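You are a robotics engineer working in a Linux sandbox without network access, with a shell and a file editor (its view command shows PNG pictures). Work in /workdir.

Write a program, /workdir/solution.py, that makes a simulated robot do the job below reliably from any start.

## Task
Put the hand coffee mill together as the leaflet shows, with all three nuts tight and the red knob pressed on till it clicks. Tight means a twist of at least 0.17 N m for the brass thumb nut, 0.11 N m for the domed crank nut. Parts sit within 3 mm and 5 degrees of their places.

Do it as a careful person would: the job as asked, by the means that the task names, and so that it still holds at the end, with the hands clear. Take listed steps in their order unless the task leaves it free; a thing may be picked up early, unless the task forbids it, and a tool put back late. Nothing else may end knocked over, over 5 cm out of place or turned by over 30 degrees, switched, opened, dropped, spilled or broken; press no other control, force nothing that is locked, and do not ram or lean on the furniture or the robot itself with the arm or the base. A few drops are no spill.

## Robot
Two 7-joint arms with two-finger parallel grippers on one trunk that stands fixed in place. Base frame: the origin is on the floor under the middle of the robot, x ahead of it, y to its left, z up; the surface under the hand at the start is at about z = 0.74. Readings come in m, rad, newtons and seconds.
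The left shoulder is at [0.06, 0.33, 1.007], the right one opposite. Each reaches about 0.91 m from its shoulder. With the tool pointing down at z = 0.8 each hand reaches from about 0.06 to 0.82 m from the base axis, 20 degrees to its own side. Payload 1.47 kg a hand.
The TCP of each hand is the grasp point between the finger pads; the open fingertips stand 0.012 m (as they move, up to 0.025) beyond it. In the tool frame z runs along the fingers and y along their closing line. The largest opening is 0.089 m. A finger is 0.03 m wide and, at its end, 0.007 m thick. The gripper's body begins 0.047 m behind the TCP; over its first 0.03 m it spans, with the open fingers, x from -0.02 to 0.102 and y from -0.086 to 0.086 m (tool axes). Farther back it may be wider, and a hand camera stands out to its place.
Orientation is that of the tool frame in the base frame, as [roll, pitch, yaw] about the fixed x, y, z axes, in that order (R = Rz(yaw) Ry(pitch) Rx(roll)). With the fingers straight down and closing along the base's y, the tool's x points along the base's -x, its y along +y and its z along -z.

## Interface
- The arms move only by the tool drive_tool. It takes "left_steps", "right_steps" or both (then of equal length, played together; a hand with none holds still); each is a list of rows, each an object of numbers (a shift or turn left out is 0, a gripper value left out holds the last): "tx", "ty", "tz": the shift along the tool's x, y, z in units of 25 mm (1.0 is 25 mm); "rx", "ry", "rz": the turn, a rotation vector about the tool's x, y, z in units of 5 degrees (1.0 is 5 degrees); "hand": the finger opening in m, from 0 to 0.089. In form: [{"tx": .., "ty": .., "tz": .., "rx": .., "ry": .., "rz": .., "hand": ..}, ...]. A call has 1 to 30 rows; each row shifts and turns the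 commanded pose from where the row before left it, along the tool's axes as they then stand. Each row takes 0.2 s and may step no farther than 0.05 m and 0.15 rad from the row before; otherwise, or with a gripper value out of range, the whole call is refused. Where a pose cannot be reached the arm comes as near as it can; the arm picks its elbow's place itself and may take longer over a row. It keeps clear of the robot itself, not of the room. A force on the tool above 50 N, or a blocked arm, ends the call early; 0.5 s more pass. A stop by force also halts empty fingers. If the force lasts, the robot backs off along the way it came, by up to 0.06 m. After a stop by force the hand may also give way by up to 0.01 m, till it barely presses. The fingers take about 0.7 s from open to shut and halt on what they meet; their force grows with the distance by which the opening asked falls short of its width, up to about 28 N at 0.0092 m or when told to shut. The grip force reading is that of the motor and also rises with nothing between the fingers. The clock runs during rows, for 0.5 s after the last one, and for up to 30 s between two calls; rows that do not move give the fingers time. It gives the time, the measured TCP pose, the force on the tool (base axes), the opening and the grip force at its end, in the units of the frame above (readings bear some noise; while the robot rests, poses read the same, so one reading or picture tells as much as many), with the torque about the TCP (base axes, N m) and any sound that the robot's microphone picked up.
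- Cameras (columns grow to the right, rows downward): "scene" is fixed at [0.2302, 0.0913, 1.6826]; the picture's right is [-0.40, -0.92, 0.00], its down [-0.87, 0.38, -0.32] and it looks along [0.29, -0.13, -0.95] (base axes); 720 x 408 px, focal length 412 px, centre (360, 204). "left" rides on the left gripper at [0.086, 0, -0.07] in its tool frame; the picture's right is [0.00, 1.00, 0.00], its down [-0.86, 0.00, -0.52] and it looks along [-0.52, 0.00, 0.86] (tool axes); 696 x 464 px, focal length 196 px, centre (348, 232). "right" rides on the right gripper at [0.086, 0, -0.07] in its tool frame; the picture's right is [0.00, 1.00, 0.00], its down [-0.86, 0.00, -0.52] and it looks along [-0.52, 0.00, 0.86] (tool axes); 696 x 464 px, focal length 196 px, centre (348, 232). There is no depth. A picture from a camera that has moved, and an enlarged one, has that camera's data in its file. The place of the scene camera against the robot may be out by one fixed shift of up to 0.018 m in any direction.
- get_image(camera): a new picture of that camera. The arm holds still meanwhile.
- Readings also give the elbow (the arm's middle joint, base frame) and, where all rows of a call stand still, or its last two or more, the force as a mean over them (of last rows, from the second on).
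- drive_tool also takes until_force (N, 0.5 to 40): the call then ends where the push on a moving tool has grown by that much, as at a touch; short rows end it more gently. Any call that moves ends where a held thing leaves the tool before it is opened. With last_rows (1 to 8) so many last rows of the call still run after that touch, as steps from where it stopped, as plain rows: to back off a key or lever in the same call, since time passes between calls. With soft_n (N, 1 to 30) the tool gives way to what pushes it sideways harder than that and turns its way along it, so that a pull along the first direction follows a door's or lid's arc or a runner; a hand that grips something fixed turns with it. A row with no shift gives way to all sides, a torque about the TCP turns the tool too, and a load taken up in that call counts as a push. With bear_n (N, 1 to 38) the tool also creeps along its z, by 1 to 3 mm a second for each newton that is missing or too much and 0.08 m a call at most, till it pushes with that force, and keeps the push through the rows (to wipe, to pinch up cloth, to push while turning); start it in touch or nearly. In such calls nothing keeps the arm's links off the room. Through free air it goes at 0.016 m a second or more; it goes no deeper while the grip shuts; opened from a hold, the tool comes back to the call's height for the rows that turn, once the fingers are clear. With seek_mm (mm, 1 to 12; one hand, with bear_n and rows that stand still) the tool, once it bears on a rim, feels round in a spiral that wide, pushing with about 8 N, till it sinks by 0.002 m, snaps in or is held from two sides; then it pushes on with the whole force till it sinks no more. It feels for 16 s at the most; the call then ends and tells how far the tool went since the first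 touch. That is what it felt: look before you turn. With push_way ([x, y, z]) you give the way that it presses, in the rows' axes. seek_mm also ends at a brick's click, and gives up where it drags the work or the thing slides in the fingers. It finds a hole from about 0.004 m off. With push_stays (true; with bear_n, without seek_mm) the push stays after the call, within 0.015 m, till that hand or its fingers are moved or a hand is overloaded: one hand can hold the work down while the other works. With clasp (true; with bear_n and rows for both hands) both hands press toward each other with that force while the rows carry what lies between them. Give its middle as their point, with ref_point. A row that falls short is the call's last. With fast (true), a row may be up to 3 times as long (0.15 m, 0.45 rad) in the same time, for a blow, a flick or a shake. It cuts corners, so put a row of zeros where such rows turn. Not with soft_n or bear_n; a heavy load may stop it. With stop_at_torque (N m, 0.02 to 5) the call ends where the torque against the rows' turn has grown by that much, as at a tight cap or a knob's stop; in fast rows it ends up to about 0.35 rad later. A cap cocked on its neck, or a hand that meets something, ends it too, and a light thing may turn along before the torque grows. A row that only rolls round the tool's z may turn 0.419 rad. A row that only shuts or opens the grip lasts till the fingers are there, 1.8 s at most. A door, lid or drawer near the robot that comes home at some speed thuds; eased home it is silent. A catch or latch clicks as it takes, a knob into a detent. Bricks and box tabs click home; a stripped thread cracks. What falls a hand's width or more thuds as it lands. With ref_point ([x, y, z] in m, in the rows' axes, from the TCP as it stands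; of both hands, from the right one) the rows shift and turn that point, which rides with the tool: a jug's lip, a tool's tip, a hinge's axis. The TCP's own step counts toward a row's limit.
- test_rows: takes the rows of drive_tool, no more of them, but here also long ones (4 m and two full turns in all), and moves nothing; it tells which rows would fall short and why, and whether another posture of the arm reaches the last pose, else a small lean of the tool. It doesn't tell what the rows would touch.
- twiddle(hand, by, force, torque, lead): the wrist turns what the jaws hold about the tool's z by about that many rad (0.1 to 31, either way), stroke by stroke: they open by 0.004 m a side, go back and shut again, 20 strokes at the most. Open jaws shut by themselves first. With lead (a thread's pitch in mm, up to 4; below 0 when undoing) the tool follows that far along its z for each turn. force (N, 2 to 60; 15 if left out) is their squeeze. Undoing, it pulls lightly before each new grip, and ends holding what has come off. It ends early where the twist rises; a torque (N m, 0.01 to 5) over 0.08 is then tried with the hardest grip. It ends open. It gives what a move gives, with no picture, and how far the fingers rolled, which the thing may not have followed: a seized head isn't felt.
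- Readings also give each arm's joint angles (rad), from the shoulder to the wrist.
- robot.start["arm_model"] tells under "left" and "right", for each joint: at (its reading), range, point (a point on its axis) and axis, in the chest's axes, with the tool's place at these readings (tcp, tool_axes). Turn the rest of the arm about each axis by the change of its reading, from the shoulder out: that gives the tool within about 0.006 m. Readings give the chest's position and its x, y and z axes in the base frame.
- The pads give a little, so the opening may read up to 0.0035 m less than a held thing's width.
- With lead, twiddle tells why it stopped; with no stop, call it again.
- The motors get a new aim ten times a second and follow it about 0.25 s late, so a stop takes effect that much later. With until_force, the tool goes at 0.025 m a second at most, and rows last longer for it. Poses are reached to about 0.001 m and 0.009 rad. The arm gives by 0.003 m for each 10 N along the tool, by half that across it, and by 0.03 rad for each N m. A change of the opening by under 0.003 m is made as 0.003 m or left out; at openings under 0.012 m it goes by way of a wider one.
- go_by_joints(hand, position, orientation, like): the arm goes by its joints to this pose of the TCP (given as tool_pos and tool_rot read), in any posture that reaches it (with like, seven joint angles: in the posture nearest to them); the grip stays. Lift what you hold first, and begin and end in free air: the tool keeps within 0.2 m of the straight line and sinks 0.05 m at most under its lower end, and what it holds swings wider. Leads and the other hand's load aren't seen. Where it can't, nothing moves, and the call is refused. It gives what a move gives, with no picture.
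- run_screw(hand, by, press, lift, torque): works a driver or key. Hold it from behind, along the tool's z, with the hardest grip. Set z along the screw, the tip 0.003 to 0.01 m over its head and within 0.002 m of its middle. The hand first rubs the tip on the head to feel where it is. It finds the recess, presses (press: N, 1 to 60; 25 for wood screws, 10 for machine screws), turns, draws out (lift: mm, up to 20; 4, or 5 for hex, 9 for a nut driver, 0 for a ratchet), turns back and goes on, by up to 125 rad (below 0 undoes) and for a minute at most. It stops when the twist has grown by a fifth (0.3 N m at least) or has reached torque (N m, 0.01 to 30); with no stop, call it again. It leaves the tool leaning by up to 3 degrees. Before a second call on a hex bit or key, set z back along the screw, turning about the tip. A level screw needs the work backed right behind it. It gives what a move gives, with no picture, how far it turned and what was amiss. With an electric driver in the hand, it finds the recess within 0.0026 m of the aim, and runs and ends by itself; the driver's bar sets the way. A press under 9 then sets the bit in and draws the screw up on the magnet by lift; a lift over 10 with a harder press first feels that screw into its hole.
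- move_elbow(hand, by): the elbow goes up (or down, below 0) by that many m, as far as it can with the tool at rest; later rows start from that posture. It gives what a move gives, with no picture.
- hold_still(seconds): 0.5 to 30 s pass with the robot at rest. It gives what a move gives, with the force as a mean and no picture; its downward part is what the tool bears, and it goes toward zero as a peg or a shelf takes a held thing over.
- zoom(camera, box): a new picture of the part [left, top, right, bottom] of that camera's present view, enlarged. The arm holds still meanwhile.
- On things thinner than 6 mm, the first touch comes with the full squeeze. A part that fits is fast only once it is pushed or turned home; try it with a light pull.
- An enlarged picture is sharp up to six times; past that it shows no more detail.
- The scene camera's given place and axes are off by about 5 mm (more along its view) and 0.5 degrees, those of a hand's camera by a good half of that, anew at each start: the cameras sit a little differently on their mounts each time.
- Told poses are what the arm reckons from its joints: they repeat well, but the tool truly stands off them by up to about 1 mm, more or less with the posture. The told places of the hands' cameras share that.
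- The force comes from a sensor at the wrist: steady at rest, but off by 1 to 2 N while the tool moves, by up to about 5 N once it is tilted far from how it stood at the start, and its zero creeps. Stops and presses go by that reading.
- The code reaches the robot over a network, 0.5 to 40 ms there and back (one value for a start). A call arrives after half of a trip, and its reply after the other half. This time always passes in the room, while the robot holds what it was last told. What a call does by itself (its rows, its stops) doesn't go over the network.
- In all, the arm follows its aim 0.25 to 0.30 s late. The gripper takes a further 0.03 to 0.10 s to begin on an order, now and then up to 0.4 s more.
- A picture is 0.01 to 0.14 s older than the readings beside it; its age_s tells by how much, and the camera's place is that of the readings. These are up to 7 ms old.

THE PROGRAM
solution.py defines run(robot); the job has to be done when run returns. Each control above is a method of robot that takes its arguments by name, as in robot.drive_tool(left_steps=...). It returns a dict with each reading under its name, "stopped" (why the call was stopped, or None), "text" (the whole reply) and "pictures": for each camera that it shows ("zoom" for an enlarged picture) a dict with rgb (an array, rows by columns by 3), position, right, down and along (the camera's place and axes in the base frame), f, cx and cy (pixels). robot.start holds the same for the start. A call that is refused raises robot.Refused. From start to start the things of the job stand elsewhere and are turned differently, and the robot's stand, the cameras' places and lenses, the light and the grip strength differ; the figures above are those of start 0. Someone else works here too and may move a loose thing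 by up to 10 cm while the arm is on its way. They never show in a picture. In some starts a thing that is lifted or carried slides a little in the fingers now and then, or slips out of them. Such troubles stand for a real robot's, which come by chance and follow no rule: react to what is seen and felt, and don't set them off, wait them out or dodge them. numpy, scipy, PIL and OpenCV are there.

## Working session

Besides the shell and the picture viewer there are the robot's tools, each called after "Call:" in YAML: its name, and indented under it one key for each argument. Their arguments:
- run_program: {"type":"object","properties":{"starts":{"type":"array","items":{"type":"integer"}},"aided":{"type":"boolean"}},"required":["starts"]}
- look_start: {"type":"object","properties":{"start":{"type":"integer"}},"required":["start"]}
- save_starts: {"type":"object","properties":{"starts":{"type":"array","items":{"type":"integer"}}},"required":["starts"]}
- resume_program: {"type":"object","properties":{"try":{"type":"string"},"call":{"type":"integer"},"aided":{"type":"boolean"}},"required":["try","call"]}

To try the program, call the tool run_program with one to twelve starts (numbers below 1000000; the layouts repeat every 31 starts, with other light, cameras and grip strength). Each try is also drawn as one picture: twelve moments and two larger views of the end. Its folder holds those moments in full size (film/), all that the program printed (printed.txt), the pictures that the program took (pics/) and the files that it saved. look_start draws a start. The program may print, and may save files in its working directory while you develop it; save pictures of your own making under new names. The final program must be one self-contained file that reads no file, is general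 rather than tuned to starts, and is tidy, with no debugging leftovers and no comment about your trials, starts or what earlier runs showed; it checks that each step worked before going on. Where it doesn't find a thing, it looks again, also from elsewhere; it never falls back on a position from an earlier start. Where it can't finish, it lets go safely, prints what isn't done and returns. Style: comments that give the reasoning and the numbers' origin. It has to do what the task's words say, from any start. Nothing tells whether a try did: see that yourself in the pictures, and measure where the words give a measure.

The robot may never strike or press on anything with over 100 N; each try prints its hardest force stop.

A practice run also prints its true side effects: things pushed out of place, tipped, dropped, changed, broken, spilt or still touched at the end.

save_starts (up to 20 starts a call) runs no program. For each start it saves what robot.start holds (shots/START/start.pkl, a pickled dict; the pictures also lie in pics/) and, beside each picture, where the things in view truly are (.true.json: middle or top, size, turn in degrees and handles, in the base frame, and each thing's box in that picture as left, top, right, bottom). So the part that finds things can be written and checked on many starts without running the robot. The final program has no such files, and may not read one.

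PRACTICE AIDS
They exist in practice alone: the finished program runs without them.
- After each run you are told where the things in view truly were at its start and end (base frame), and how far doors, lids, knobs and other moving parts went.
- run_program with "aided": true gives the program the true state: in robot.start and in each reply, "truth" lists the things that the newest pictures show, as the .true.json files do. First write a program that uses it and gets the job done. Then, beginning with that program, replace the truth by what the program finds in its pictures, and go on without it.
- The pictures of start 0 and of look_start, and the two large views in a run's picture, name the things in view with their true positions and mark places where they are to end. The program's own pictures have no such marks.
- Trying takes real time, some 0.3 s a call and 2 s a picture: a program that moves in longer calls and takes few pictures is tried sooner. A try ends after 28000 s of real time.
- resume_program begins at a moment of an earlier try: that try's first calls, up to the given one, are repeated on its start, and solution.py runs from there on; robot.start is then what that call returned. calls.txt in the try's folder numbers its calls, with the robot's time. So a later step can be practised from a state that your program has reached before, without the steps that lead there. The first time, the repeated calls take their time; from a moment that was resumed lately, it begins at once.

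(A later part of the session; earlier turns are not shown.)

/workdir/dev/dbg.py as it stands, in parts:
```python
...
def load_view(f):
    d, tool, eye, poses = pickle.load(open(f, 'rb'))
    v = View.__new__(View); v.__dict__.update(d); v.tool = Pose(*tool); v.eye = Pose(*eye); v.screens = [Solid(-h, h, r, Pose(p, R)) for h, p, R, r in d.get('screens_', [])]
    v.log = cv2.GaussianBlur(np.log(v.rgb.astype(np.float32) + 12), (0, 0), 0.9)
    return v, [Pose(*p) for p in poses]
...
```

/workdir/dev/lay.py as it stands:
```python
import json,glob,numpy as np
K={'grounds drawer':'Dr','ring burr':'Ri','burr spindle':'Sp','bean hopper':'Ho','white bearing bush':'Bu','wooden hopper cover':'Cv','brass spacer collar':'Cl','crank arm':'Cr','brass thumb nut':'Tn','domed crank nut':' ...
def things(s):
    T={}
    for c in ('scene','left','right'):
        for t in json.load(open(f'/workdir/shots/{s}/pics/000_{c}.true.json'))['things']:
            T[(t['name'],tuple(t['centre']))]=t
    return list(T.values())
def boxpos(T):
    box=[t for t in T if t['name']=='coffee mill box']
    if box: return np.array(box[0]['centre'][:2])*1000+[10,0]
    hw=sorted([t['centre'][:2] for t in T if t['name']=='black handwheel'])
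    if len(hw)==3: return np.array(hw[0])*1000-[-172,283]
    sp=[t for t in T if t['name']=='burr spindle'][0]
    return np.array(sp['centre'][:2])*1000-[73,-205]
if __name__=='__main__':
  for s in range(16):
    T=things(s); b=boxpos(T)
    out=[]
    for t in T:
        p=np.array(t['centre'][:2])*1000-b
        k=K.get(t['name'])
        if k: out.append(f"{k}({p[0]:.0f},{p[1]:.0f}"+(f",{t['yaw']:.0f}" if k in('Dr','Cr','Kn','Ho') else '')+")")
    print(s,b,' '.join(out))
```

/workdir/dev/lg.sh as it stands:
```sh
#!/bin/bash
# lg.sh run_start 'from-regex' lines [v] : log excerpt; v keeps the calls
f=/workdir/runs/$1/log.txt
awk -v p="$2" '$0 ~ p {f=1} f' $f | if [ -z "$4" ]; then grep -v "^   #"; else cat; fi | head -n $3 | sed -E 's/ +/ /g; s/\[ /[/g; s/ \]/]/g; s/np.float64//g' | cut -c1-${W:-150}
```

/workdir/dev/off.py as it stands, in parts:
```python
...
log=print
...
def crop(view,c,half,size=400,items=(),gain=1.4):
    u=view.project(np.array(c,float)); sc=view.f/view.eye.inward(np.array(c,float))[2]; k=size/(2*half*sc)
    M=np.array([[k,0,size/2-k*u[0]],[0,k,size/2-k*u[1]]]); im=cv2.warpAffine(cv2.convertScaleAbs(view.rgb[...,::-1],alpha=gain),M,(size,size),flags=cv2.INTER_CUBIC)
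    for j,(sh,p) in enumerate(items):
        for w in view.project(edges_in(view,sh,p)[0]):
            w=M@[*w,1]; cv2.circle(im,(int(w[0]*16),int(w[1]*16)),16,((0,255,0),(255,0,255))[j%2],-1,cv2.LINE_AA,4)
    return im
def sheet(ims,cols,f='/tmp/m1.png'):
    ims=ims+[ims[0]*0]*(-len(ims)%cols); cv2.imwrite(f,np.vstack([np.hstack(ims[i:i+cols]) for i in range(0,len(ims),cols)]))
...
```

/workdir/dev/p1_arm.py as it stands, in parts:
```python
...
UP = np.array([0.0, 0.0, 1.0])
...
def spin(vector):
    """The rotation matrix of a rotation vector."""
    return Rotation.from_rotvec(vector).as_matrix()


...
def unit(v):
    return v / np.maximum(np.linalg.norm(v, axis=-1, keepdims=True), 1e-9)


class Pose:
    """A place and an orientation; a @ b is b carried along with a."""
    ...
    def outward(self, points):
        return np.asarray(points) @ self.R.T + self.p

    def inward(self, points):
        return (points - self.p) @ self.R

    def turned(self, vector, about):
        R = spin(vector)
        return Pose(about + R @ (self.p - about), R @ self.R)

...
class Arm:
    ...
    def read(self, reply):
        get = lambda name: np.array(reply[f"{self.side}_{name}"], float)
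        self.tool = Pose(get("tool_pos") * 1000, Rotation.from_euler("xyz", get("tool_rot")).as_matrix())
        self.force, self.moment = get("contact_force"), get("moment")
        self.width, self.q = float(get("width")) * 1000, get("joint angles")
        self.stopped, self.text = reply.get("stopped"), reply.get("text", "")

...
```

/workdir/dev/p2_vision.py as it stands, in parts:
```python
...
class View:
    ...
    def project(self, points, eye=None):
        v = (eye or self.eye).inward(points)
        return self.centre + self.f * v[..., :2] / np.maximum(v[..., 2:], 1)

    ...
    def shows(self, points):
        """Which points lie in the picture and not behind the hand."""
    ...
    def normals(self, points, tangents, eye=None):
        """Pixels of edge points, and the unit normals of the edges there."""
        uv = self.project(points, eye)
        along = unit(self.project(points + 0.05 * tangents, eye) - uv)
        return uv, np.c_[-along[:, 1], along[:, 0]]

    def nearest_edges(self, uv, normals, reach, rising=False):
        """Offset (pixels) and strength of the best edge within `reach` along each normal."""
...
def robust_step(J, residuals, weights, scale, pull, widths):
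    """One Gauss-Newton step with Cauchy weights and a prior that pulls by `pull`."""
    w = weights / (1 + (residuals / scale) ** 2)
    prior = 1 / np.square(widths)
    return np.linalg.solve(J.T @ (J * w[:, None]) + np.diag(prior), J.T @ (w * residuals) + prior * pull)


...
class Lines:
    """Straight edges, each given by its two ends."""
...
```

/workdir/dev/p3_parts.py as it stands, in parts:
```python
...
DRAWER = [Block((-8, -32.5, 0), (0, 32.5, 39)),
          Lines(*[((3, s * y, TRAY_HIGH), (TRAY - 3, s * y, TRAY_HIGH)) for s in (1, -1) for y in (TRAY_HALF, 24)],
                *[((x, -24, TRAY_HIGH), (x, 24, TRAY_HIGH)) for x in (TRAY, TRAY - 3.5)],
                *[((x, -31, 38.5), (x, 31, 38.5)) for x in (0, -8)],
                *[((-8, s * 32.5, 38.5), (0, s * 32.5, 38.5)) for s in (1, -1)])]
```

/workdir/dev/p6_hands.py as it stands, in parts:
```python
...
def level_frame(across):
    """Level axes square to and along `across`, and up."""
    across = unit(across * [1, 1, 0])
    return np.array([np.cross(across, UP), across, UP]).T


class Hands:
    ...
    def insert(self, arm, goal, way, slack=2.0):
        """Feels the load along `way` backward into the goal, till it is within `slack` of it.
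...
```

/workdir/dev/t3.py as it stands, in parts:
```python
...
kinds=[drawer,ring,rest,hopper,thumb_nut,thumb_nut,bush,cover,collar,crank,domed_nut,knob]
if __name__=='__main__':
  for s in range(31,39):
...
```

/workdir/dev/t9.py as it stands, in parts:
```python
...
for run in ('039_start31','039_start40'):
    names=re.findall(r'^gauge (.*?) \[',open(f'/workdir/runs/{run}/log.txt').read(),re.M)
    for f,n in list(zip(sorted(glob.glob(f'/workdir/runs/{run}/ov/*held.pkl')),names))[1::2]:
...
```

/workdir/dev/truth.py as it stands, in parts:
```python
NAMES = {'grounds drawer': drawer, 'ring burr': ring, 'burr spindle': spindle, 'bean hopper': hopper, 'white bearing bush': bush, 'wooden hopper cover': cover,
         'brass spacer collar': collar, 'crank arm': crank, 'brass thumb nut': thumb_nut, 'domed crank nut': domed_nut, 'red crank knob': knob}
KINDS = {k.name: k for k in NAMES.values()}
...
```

View /tmp/m1.png

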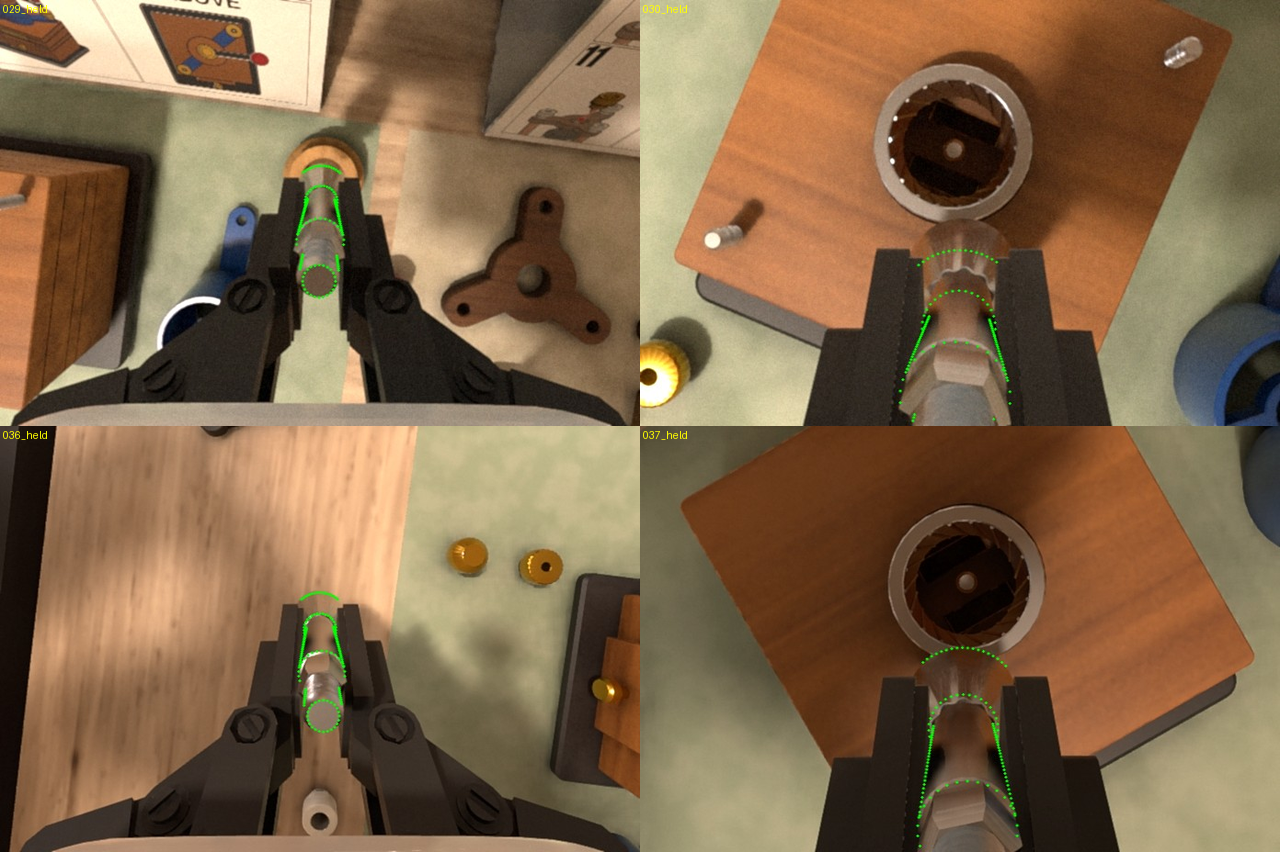

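```bash
cd /workdir/dev; cat > g1.py <<'E'
exec(open('/workdir/dev/off.py').read())
import re
def nums(s): return np.array([float(x) for x in s.split()])
def gauges(run):
    out=[]
    for d in sorted(glob.glob(f'/workdir/runs/{run}_start*')):
        pics=sorted(glob.glob(d+'/ov/*_held.pkl')); k=0; T={}; nth=0
        for l in open(d+'/log.txt'):
            m=re.match(r'\s+T (.*?) \[(.*?)\] (\S+)',l)
            if m: T[m[1]]=(nums(m[2]),float(m[3]))
            if l.startswith('look'): nth=0
            m=re.match(r'gauge (.*?) \[(.*?)\] \[(.*?)\] sup \[(.*?)\]',l)
            if m:
                kind=KINDS[m[1]]; name=[n for n,v in NAMES.items() if v is kind][0]
                out.append(dict(f=pics[k],kind=kind,d=nums(m[2]),r=nums(m[3]),sup=nums(m[4]),slid='SLID' in l,truth=T.get(name),nth=nth,start=d[-2:])); k+=1; nth+=1
    return out
def load(g):
    v,(pose,)=load_view(g['f']); v.screens=[]; fr=level_frame(v.tool.R[:,1])
    guess=Pose(pose.p-fr@g['d'],spin(-fr@g['r']/1000)@pose.R)
    return v,pose,guess,fr
if __name__=='__main__':
    ims=[]
    for g in gauges('041'):
        if g['slid']:
            v,pose,guess,fr=load(g); k=g['kind']
            c=lambda p:p.outward(k.middle)
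            print(g['start'],g['f'][-12:],k.name,g['nth'],g['sup'],'guess-T',(c(guess)-g['truth'][0])@fr,'pose-T',(c(pose)-g['truth'][0])@fr)
            im=crop(v,c(pose),k.radius*0.9+6,400,[(k.shape,pose),(k.shape,guess)]); cv2.putText(im,g['start']+' '+k.name,(5,20),0,0.6,(0,255,255),2); ims.append(im)
    sheet(ims,4)
E
python3 g1.py
```

```text
31 030_held.pkl spindle 1 [0.61 0.58 0.74 0.6 ] guess-T [-1.45 -0.27  1.05] pose-T [ 0.79 -0.29  6.17]
32 020_held.pkl drawer 0 [0.38 0.42 0.54 0.43] guess-T [-1.87  0.18  0.02] pose-T [-1.04  0.01  1.21]
33 054_held.pkl hopper 0 [0.62 0.68 0.66 0.71] guess-T [-2.54  0.86  5.51] pose-T [-0.6   0.97  0.57]
36 040_held.pkl spindle 0 [0.46 0.58 0.36 0.38] guess-T [-1.46  0.17 -0.12] pose-T [-2.64  0.33  1.16]
40 023_held.pkl drawer 0 [0.51 0.73 0.73 0.64] guess-T [ 0.24 -0.22  0.4 ] pose-T [-0.94 -0.3   3.26]
40 026_held.pkl drawer 0 [0.55 0.73 0.76 0.43] guess-T [-0.7  -0.24 -0.18] pose-T [-0.16 -0.16  1.84]
40 115_held.pkl collar 1 [0.41 0.45 0.48 0.41] guess-T [-1.15  0.62 -1.16] pose-T [-1.    0.54 -1.9 ]
41 023_held.pkl drawer 0 [0.56 0.66 0.62 0.53] guess-T [ 0.14 -0.25 -0.07] pose-T [-0.34 -0.35  2.33]
41 037_held.pkl thumb nut 0 [0.57 0.81 0.8  0.81] guess-T [-2.83 -0.73  9.55] pose-T [-9.9  -0.56 12.31]
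46 020_held.pkl drawer 0 [0.52 0.68 0.55 0.45] guess-T [-1.08 -0.29  0.4 ] pose-T [-1.69 -0.34  1.97]
46 027_held.pkl ring burr 1 [0.7  0.72 0.71 0.78] guess-T [-0.26 -0.05 -0.24] pose-T [-0.1  -0.22 -1.31]
46 102_held.pkl crank 1 [0.33 0.59 0.56 0.47] guess-T [-3.81 -0.08 -9.02] pose-T [-2.56  1.01 -4.26]
```

View /tmp/m1.png

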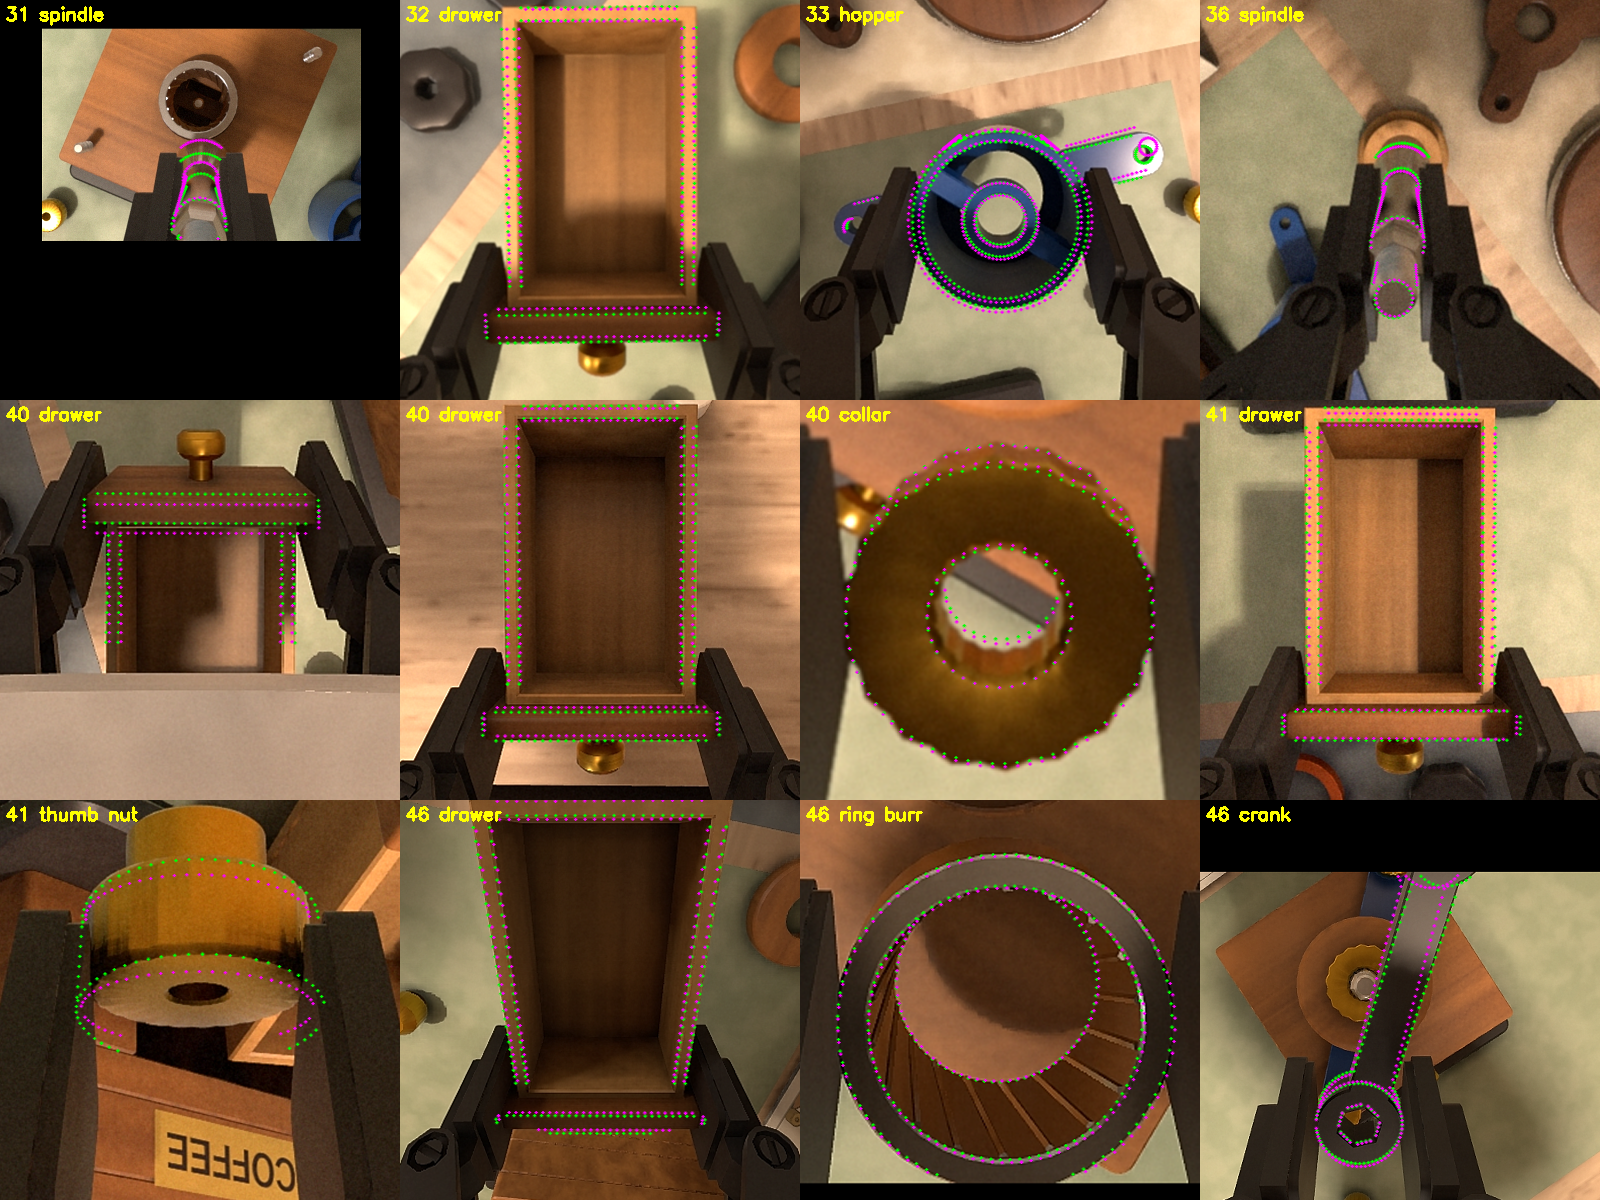

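```bash
cd /workdir/dev; cat > /tmp/a.py <<'E'
import sys; sys.path.insert(0,'/workdir/dev')
exec(open('/workdir/dev/g1.py').read().split("if __name__")[0])
G=gauges('041')
for k in dict.fromkeys(g['kind'] for g in G):
    for nth in (0,1):
        rows=[]
        for g in G:
            if g['kind'] is k and g['nth']==nth and k is not thumb_nut or (g['kind'] is k and g['nth']==nth):
                v,pose,guess,fr=load(g); c=lambda p:p.outward(k.middle)
                rows.append(np.r_[(c(guess)-g['truth'][0])@fr,(c(pose)-g['truth'][0])@fr,g['r'][1],np.degrees(pose.tilt),g['sup'][0]])
        if rows:
            rows=np.array(rows); print('%-10s'%k.name,nth,len(rows),'med',np.median(rows,0),'mad',np.median(abs(rows-np.median(rows,0)),0)*1.5)
E
python3 /tmp/a.py | sed -E 's/ +/ /g'
```

```text
drawer 0 10 med [-0.42 -0.21 0.06 -0.56 -0.14 1.55 2.44 0.72 0.54] mad [ 0.68 0.22 0.38 0.66 0.3 0.47 12.06 0.79 0.06]
drawer 1 8 med [-0.48 -0.07 1.65 -0.3 0.01 2.1 7.94 1.02 0.54] mad [ 0.35 0.22 0.28 0.43 0.28 0.45 21.97 0.83 0.08]
ring burr 0 9 med [-1.32 -0.25 0. -1.04 -0.21 -0.13 -7.6 0.44 0.78] mad [0.27 0.37 0.15 0.34 0.57 0.51 7.62 0.43 0.06]
ring burr 1 7 med [ -0.54 0.19 -0.24 -0.48 0.19 -0.64 -12.13 0.63 0.69] mad [ 0.39 0.36 0.57 0.3 0.61 0.69 11.17 0.53 0.06]
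spindle 0 9 med [-0.95 -0.27 -0.39 -1.36 -0.15 -0.08 7.79 0.45 0.53] mad [0.32 0.58 0.52 0.41 0.63 0.62 6.35 0.23 0.06]
spindle 1 8 med [-1.27 -0.13 -0.04 -0.89 -0.05 -0.81 5.79 0.51 0.65] mad [0.82 0.34 0.3 0.99 0.44 0.14 6.44 0.31 0.05]
hopper 0 6 med [ -1.06 0.24 0.27 -0.55 0.13 -0.01 -10.3 0.59 0.73] mad [ 0.85 0.59 0.94 0.35 0.64 0.13 16.89 0.12 0.02]
hopper 1 6 med [ -0.83 -0.19 -0.31 -0.47 -0.22 -0.06 -14.7 0.67 0.8 ] mad [0.5 0.36 0.25 0.59 0.38 0.42 9.19 0.51 0.02]
thumb nut 0 13 med [ -1.1 0.21 -0. -0.63 0.16 -0.4 -15.85 0.97 0.81] mad [0.4 0.58 0.46 0.68 0.54 0.44 5.37 0.39 0.03]
thumb nut 1 10 med [-1.25 0.04 -0.19 -1.15 0.02 -0.91 -0.9 0.5 0.79] mad [0.51 0.34 0.43 0.59 0.33 0.78 9.71 0.32 0.06]
bush 0 8 med [ -0.81 -0.31 -0.25 -0.74 -0.34 -0.44 -11.72 0.67 0.9 ] mad [0.68 0.38 0.22 0.48 0.36 0.15 4. 0.29 0.02]
bush 1 5 med [-1.12 0.29 -0.31 -1.08 0.27 -0.53 0.09 0.2 0.88] mad [0.38 0.45 0.34 0.39 0.43 0.08 4.72 0.03 0.02]
cover 0 5 med [-1.14 0.05 -0.01 -1.38 -0. -0.05 -1.18 0.11 0.84] mad [0.13 0.55 0.17 0.38 0.66 0.15 0.67 0.05 0.04]
cover 1 5 med [-1.18 0.1 -0.04 -1.16 0.11 -0.34 -1.67 0.55 0.77] mad [ 0.9 0.64 0.03 0.09 0.63 0.5 14.4 0.58 0.02]
collar 0 5 med [ -0.79 -0.22 -0.21 -0.58 -0.27 -1.33 -32.41 1.25 0.67] mad [ 0.72 0.53 0.31 0.6 0.57 1.08 26.1 0.72 0.07]
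collar 1 5 med [-0.62 -0.05 -1.16 -0.53 0.04 -1.83 -2.68 0.36 0.55] mad [ 0.19 0.25 0.64 0.43 0.44 1.12 10.73 0.29 0.15]
crank 0 8 med [-1.51 0.52 -0.04 -1.28 0.36 0.06 18.21 1.05 0.77] mad [0.39 0.39 0.49 0.55 0.2 1.78 8.19 0.29 0.03]
crank 1 5 med [ -1.13 0.07 1. -1.07 0.16 -0.59 -15.75 1.18 0.79] mad [0.32 0.29 1.34 0.31 0.82 0.22 9.93 0.43 0.03]
domed nut 0 5 med [ -0.94 -0.26 0.02 -1.11 -0.43 0.65 -10.44 0.6 0.8 ] mad [ 0.19 0.36 0.32 0.19 0.51 0.82 15.13 0.81 0.02]
domed nut 1 4 med [-1.22 -0.08 0.88 -1.3 -0.09 0.71 0.14 0.66 0.82] mad [ 0.48 0.29 0.39 0.57 0.27 0.4 13.16 0.71 0.04]
knob 0 6 med [-1.16 -0.22 -1.02 -0.22 -0.21 -1.21 -0.53 90.13 0.81] mad [0.61 0.48 0.15 0.3 0.34 0.23 2.85 0.33 0.07]
knob 1 4 med [-1.6 0.37 0.46 -1.75 0.32 0.5 1.95 0.31 0.74] mad [0.13 0.3 0.24 0.07 0.37 0.87 6.35 0.1 0.01]
```

```bash
cd /workdir/dev; W=120 ./lg.sh 041_start32 'insert drawer 5' 50 | tr '\n' ';' | cut -c1-2600; cat > /tmp/a.py <<'E'
import sys; sys.path.insert(0,'/workdir/dev')
exec(open('/workdir/dev/g1.py').read().split("if __name__")[0])
V=[]
for d in sorted(glob.glob('/workdir/runs/041_start*')):
    pics=sorted(glob.glob(d+'/ov/*_look.pkl')); k=0
    for l in open(d+'/log.txt'):
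        if l.startswith('look'):
            if l.startswith('look drawer'): V.append((pics[k],l))
            k+=1
ims=[]
for f,l in V[:12]:
    v,(p,)=load_view(f); print(f[-26:],l.strip())
    ims.append(crop(v,p.outward([35,0,31]),62,520,[(DRAWER,p)]))
sheet(ims[:6],3)
E
python3 /tmp/a.py | sed -E 's/ +/ /g'
```

```text
insert drawer 5 [0. -0.8 -0.] short 62.0 [-0.8 0.1 0.]; T grounds drawer [598. 14. 776.] -91.0 [65. 111. 39.]; T grounds drawer [600. 14. 776.] -91.0 [65. 111. 39.];insert drawer 6 [0. -0.4 -0.69] short 61.6 [-1.1 -0.2 0.4]; T grounds drawer [598. 15. 777.] -91.0 [65. 111. 39.]; T grounds drawer [600. 15. 777.] -91.0 [65. 111. 39.];insert drawer 7 [-0. 0.4 -0.69] short 61.5 [-0.3 0. 0.3]; T grounds drawer [598. 16. 777.] -91.0 [65. 111. 39.]; T grounds drawer [600. 17. 778.] -91.0 [65. 111. 39.];insert drawer 8 [-0. 1.7 0.] short 60.9 [-1.2 -0.1 0.4]; T grounds drawer [598. 15. 780.] -91.0 [65. 111. 39.]; T grounds drawer [600. 16. 779.] -91.0 [65. 111. 39.];insert drawer 9 [-0. 1.2 1.2] short 61.1 [-1. -0.1 -0.1]; T grounds drawer [598. 14. 780.] -91.0 [65. 111. 39.]; T grounds drawer [600. 15. 780.] -91.0 [65. 111. 39.];insert drawer 10 [0. 0. 1.7] short 61.1 [-0.7 0.1 -0.1]; T grounds drawer [598. 13. 780.] -91.0 [65. 111. 39.]; T grounds drawer [600. 14. 780.] -91.0 [65. 111. 39.];insert drawer 11 [0. -1.2 1.2] short 61.0 [-0.8 0.6 -0.1]; T grounds drawer [598. 12. 779.] -91.0 [65. 111. 39.];insert drawer 12 [0. -1.7 -0.] short 62.1 [-0.8 0. 0.3]; T grounds drawer [599. 14. 779.] -91.0 [65. 111. 39.];insert drawer 13 [0. -1.2 -1.2] short 61.8 [-0.2 -0.1 0.3]; T grounds drawer [597. 14. 777.] -91.0 [65. 111. 39.]; T grounds drawer [600. 14. 777.] -91.0 [65. 111. 39.];insert drawer 14 [-0. -0. -1.7] short 60.5 [-1.1 -0.1 0.1]; T grounds drawer [598.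 15. 778.] -91.0 [65. 111. 39.]; T grounds drawer [600. 16. 778.] -91.0 [65. 111. 39.];insert drawer 15 [-0. 1.2 -1.2] short 60.5 [-0.7 -0.1 0.]; T grounds drawer [589. 14. 780.] -91.0 [65. 111. 39.];TROUBLE lead the drawer into its slot the drawer does not go in; T grounds drawer [588. 14. 839.] -91.0 [65. 111. 39.]; T grounds drawer [334. 179. 874.] 44.0 [65. 111. 39.]; T grounds drawer [341. 192. 825.] 45.0 [65. 111. 39.]; T grounds drawer [341. 192. 776.] 45.0 [65. 111. 39.]; T grounds drawer [341. 192. 764.] 45.0 [65. 111. 39.]; T grounds drawer [340. 194. 759.] 45.0 [65. 111. 39.];mill? [719.79 14.54 740.] 0.0 match 0.67 sup 0.78;== lead the drawer into its slot call 113 clock 205.7 real 376 cpu 50;plan drawer 4.8 ('right', 30, 135);look drawer [360.57 173.01 740.] [-0.39 0.08 0.] -0.1 sup 0.63 colour 0.79;look drawer [361.74 172.01 740.] [1.16 -1. -0.] 0.3 sup 0.31 colour 0.93; T grounds drawer [340. 194. 819.] 45.0 [65. 111. 39.];gauge drawer [0.29 0.06 1.35] [-0.37 3.93 -0.25] sup [0.61 0.6 0.55 0.43] ; T grounds drawer [323. 165. 930.] 45.0 [65. 111. 39.]; T grounds drawer [590. 14. 861.] -90.0 [65
41_start31/ov/015_look.pkl look drawer [537.53 126.68 740. ] [ 2.32 -0.38 0. ] -0.2 sup 0.38 colour 0.92
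41_start31/ov/016_look.pkl look drawer [537.86 126.04 740. ] [ 0.33 -0.64 -0. ] -0.2 sup 0.35 colour 0.85
41_start32/ov/018_look.pkl look drawer [612.68 179.53 740. ] [ 1.28 1.2 -0. ] -0.2 sup 0.37 colour 0.90
41_start32/ov/019_look.pkl look drawer [612.71 179.23 740. ] [ 0.03 -0.29 -0. ] 0.0 sup 0.32 colour 0.89
41_start32/ov/025_look.pkl look drawer [360.57 173.01 740. ] [-0.39 0.08 0. ] -0.1 sup 0.63 colour 0.79
41_start32/ov/026_look.pkl look drawer [361.74 172.01 740. ] [ 1.16 -1. -0. ] 0.3 sup 0.31 colour 0.93
41_start33/ov/018_look.pkl look drawer [440.61 99.75 740. ] [-0.01 3.4 -0. ] 0.0 sup 0.41 colour 0.82
41_start33/ov/019_look.pkl look drawer [440.9 100.55 740. ] [0.29 0.8 0. ] 0.1 sup 0.49 colour 0.73
41_start36/ov/018_look.pkl look drawer [544.44 118.1 740. ] [-10.26 -2.51 -0. ] -0.5 sup 0.30 colour 0.69
41_start36/ov/019_look.pkl look drawer [534.18 118.21 740. ] [-10.26 0.12 0. ] -0.0 sup 0.34 colour 0.78
41_start36/ov/025_look.pkl look drawer [607.19 117.06 740.83] [ 8.02 -0.02 -0. ] 0.1 sup 0.67 colour 0.83
41_start36/ov/026_look.pkl look drawer [605.71 116.86 740.83] [-1.48 -0.2 -0. ] -0.0 sup 0.53 colour 0.81
```

View /tmp/m1.png

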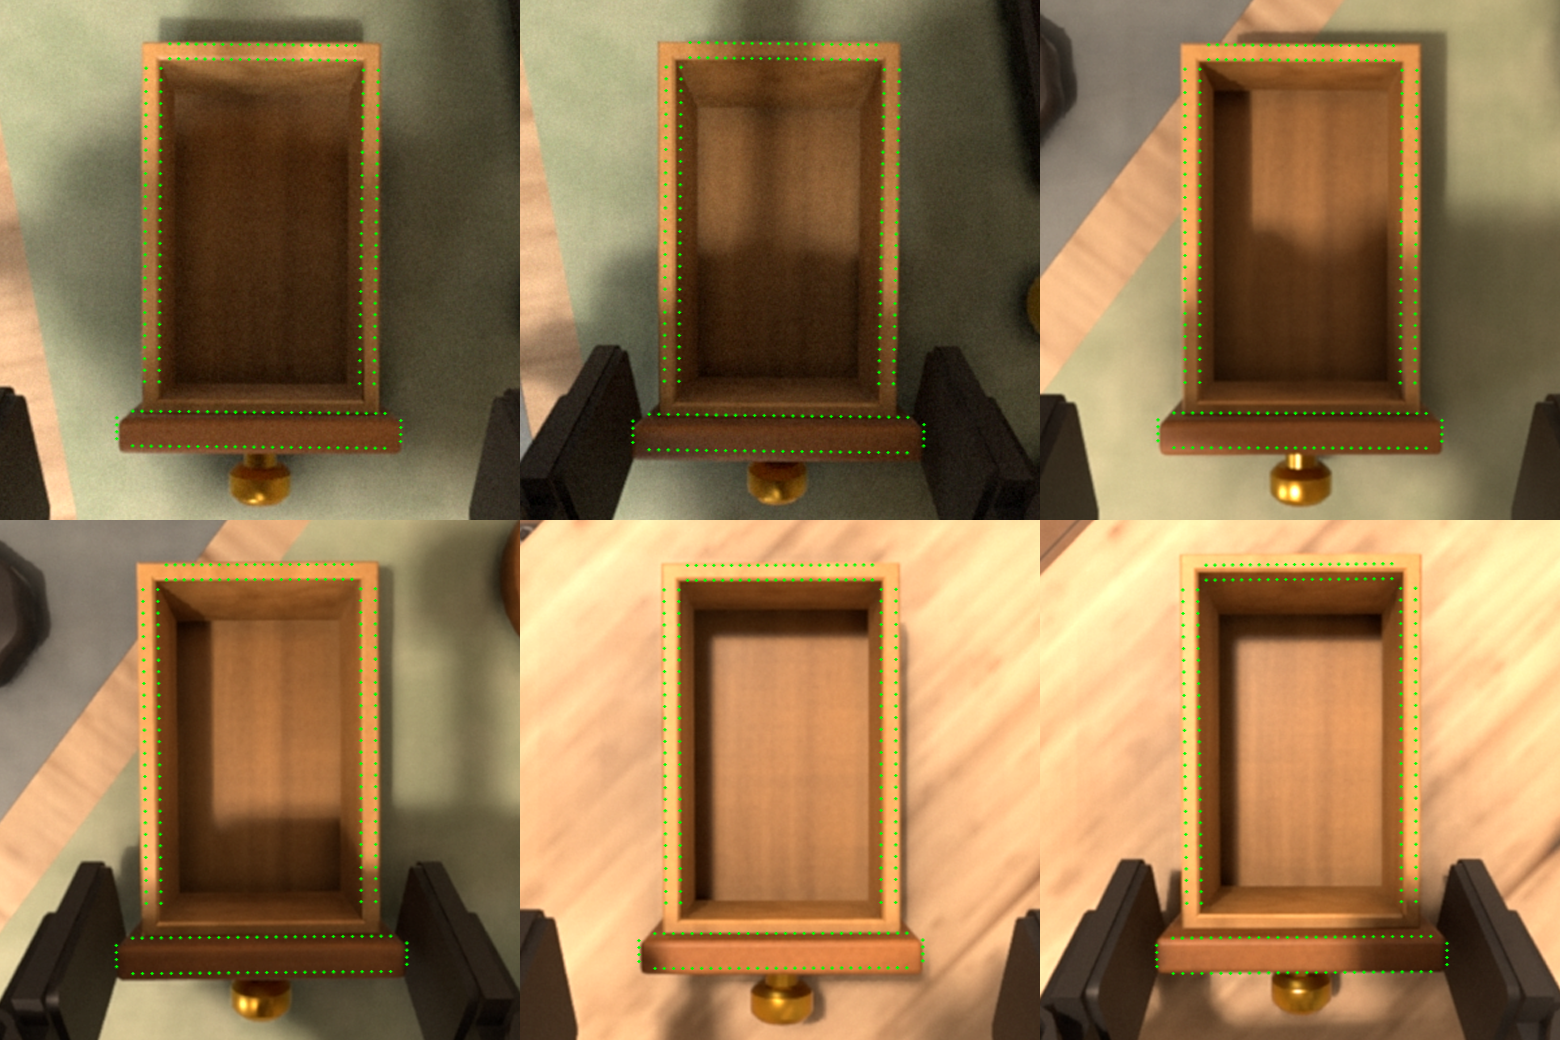

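```bash
cd /workdir/dev; cat > /tmp/a.py <<'E'
import sys; sys.path.insert(0,'/workdir/dev')
exec(open('/workdir/dev/g1.py').read().split("if __name__")[0])
V=[]
for d in sorted(glob.glob('/workdir/runs/041_start*')+glob.glob('/workdir/runs/039_start*')):
    if d.endswith('041_start36'): continue
    pics=sorted(glob.glob(d+'/ov/*_look.pkl')); k=0; L=[]
    for l in open(d+'/log.txt'):
        if l.startswith('look'):
            if l.startswith('look drawer'): L.append(pics[k])
            k+=1
    for a,b in zip(L[::2],L[1::2]):
        (va,(p,)),(vb,_)=load_view(a),load_view(b); V.append([[va,vb],p])
print(len(V))
names='wo wi h L Li xf pw ph pt floor'.split()
x=np.array([28.2,24.3,32,86.3,82.6,3.8,32.3,38.5,9,4.0])
def lines(x):
    wo,wi,h,L,Li,xf,pw,ph,pt,fl=x; out=[]
    for s in (1,-1):
        out+=[((10,s*wo,h),(L-3,s*wo,h)),((10,s*wi,h),(L-6,s*wi,h)),((-7,s*pw,ph),(-1,s*pw,ph)),((15,s*wi,fl),(L-8,s*wi,fl))]
    out+=[((a,-22,h),(a,22,h)) for a in (L,Li,xf)]+[((a,-28,ph),(a,28,ph)) for a in (0,-pt)]+[((Li,-22,fl),(Li,22,fl))]
    P=np.vstack([np.linspace(a,b,20) for a,b in out]); T=np.vstack([np.tile(unit(np.subtract(b,a)),(20,1)) for a,b in out]); return P,T
for reach in (1.5,1.5,1.2,1,.8,.6,.5,.4,.4,.3,.3):
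    rows=[];res=[];W=[];ids=[]
    for g,(views,p) in enumerate(V):
        P,T=lines(x); Pw,Tw=p.outward(P),T@p.R.T
        for v in views:
            ok=v.shows(Pw); sc=v.f/v.eye.inward(Pw)[:,2].mean(); uv,n=v.normals(Pw,Tw); off,st=v.nearest_edges(uv,n,max(reach*sc,1.5))
            J=np.zeros((len(P),len(x)+3*len(V)))
            D=lambda Q:((v.project(Q)-uv)*n).sum(1)*1e3/sc
            for i in range(len(x)): J[:,i]=D(p.outward(lines(x+1e-3*np.eye(len(x))[i])[0]))
            for i,m in enumerate([[1,0,0],[0,1,0],np.cross(UP,Pw-p.p)]): J[:,len(x)+3*g+i]=D(Pw+1e-3*np.array(m))
            rows.append(J);res.append(off/sc);W.append(ok*(st>0.015)*1.0)
    J,res,W=np.vstack(rows),np.concatenate(res),np.concatenate(W)
    d=robust_step(J,res,W,reach/2.5,np.zeros(J.shape[1]),np.full(J.shape[1],5.0))
    x+=d[:len(x)]
    for g,e in enumerate(V):
        k=len(x)+3*g; e[1]=e[1].turned(UP*d[k+2],e[1].p)+[d[k],d[k+1],0]
print(dict(zip(names,x.round(2))))
print((W*(abs(res)<0.2)).reshape(-1,14,20).mean((0,2)))
P,T=lines(x); sh=[Lines(*zip(P[::20],P[19::20]))]
sheet([crop(v,p.outward([35,0,31]),62,520,[(sh,p)]) for views,p in V[2:5] for v in views],3)
E
python3 /tmp/a.py | sed -E 's/ +/ /g; s/np.float64//g'
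```

```text
15
{'wo': (28.02), 'wi': (23.93), 'h': (32.68), 'L': (85.97), 'Li': (81.88), 'xf': (3.81), 'pw': (32.35), 'ph': (37.97), 'pt': (9.48), 'floor': (5.17)}
[0.65 0.74 0.58 0.76 0.72 0.73 0.55 0.79 0.66 0.61 0.28 0.57 0.44 0.64]
```

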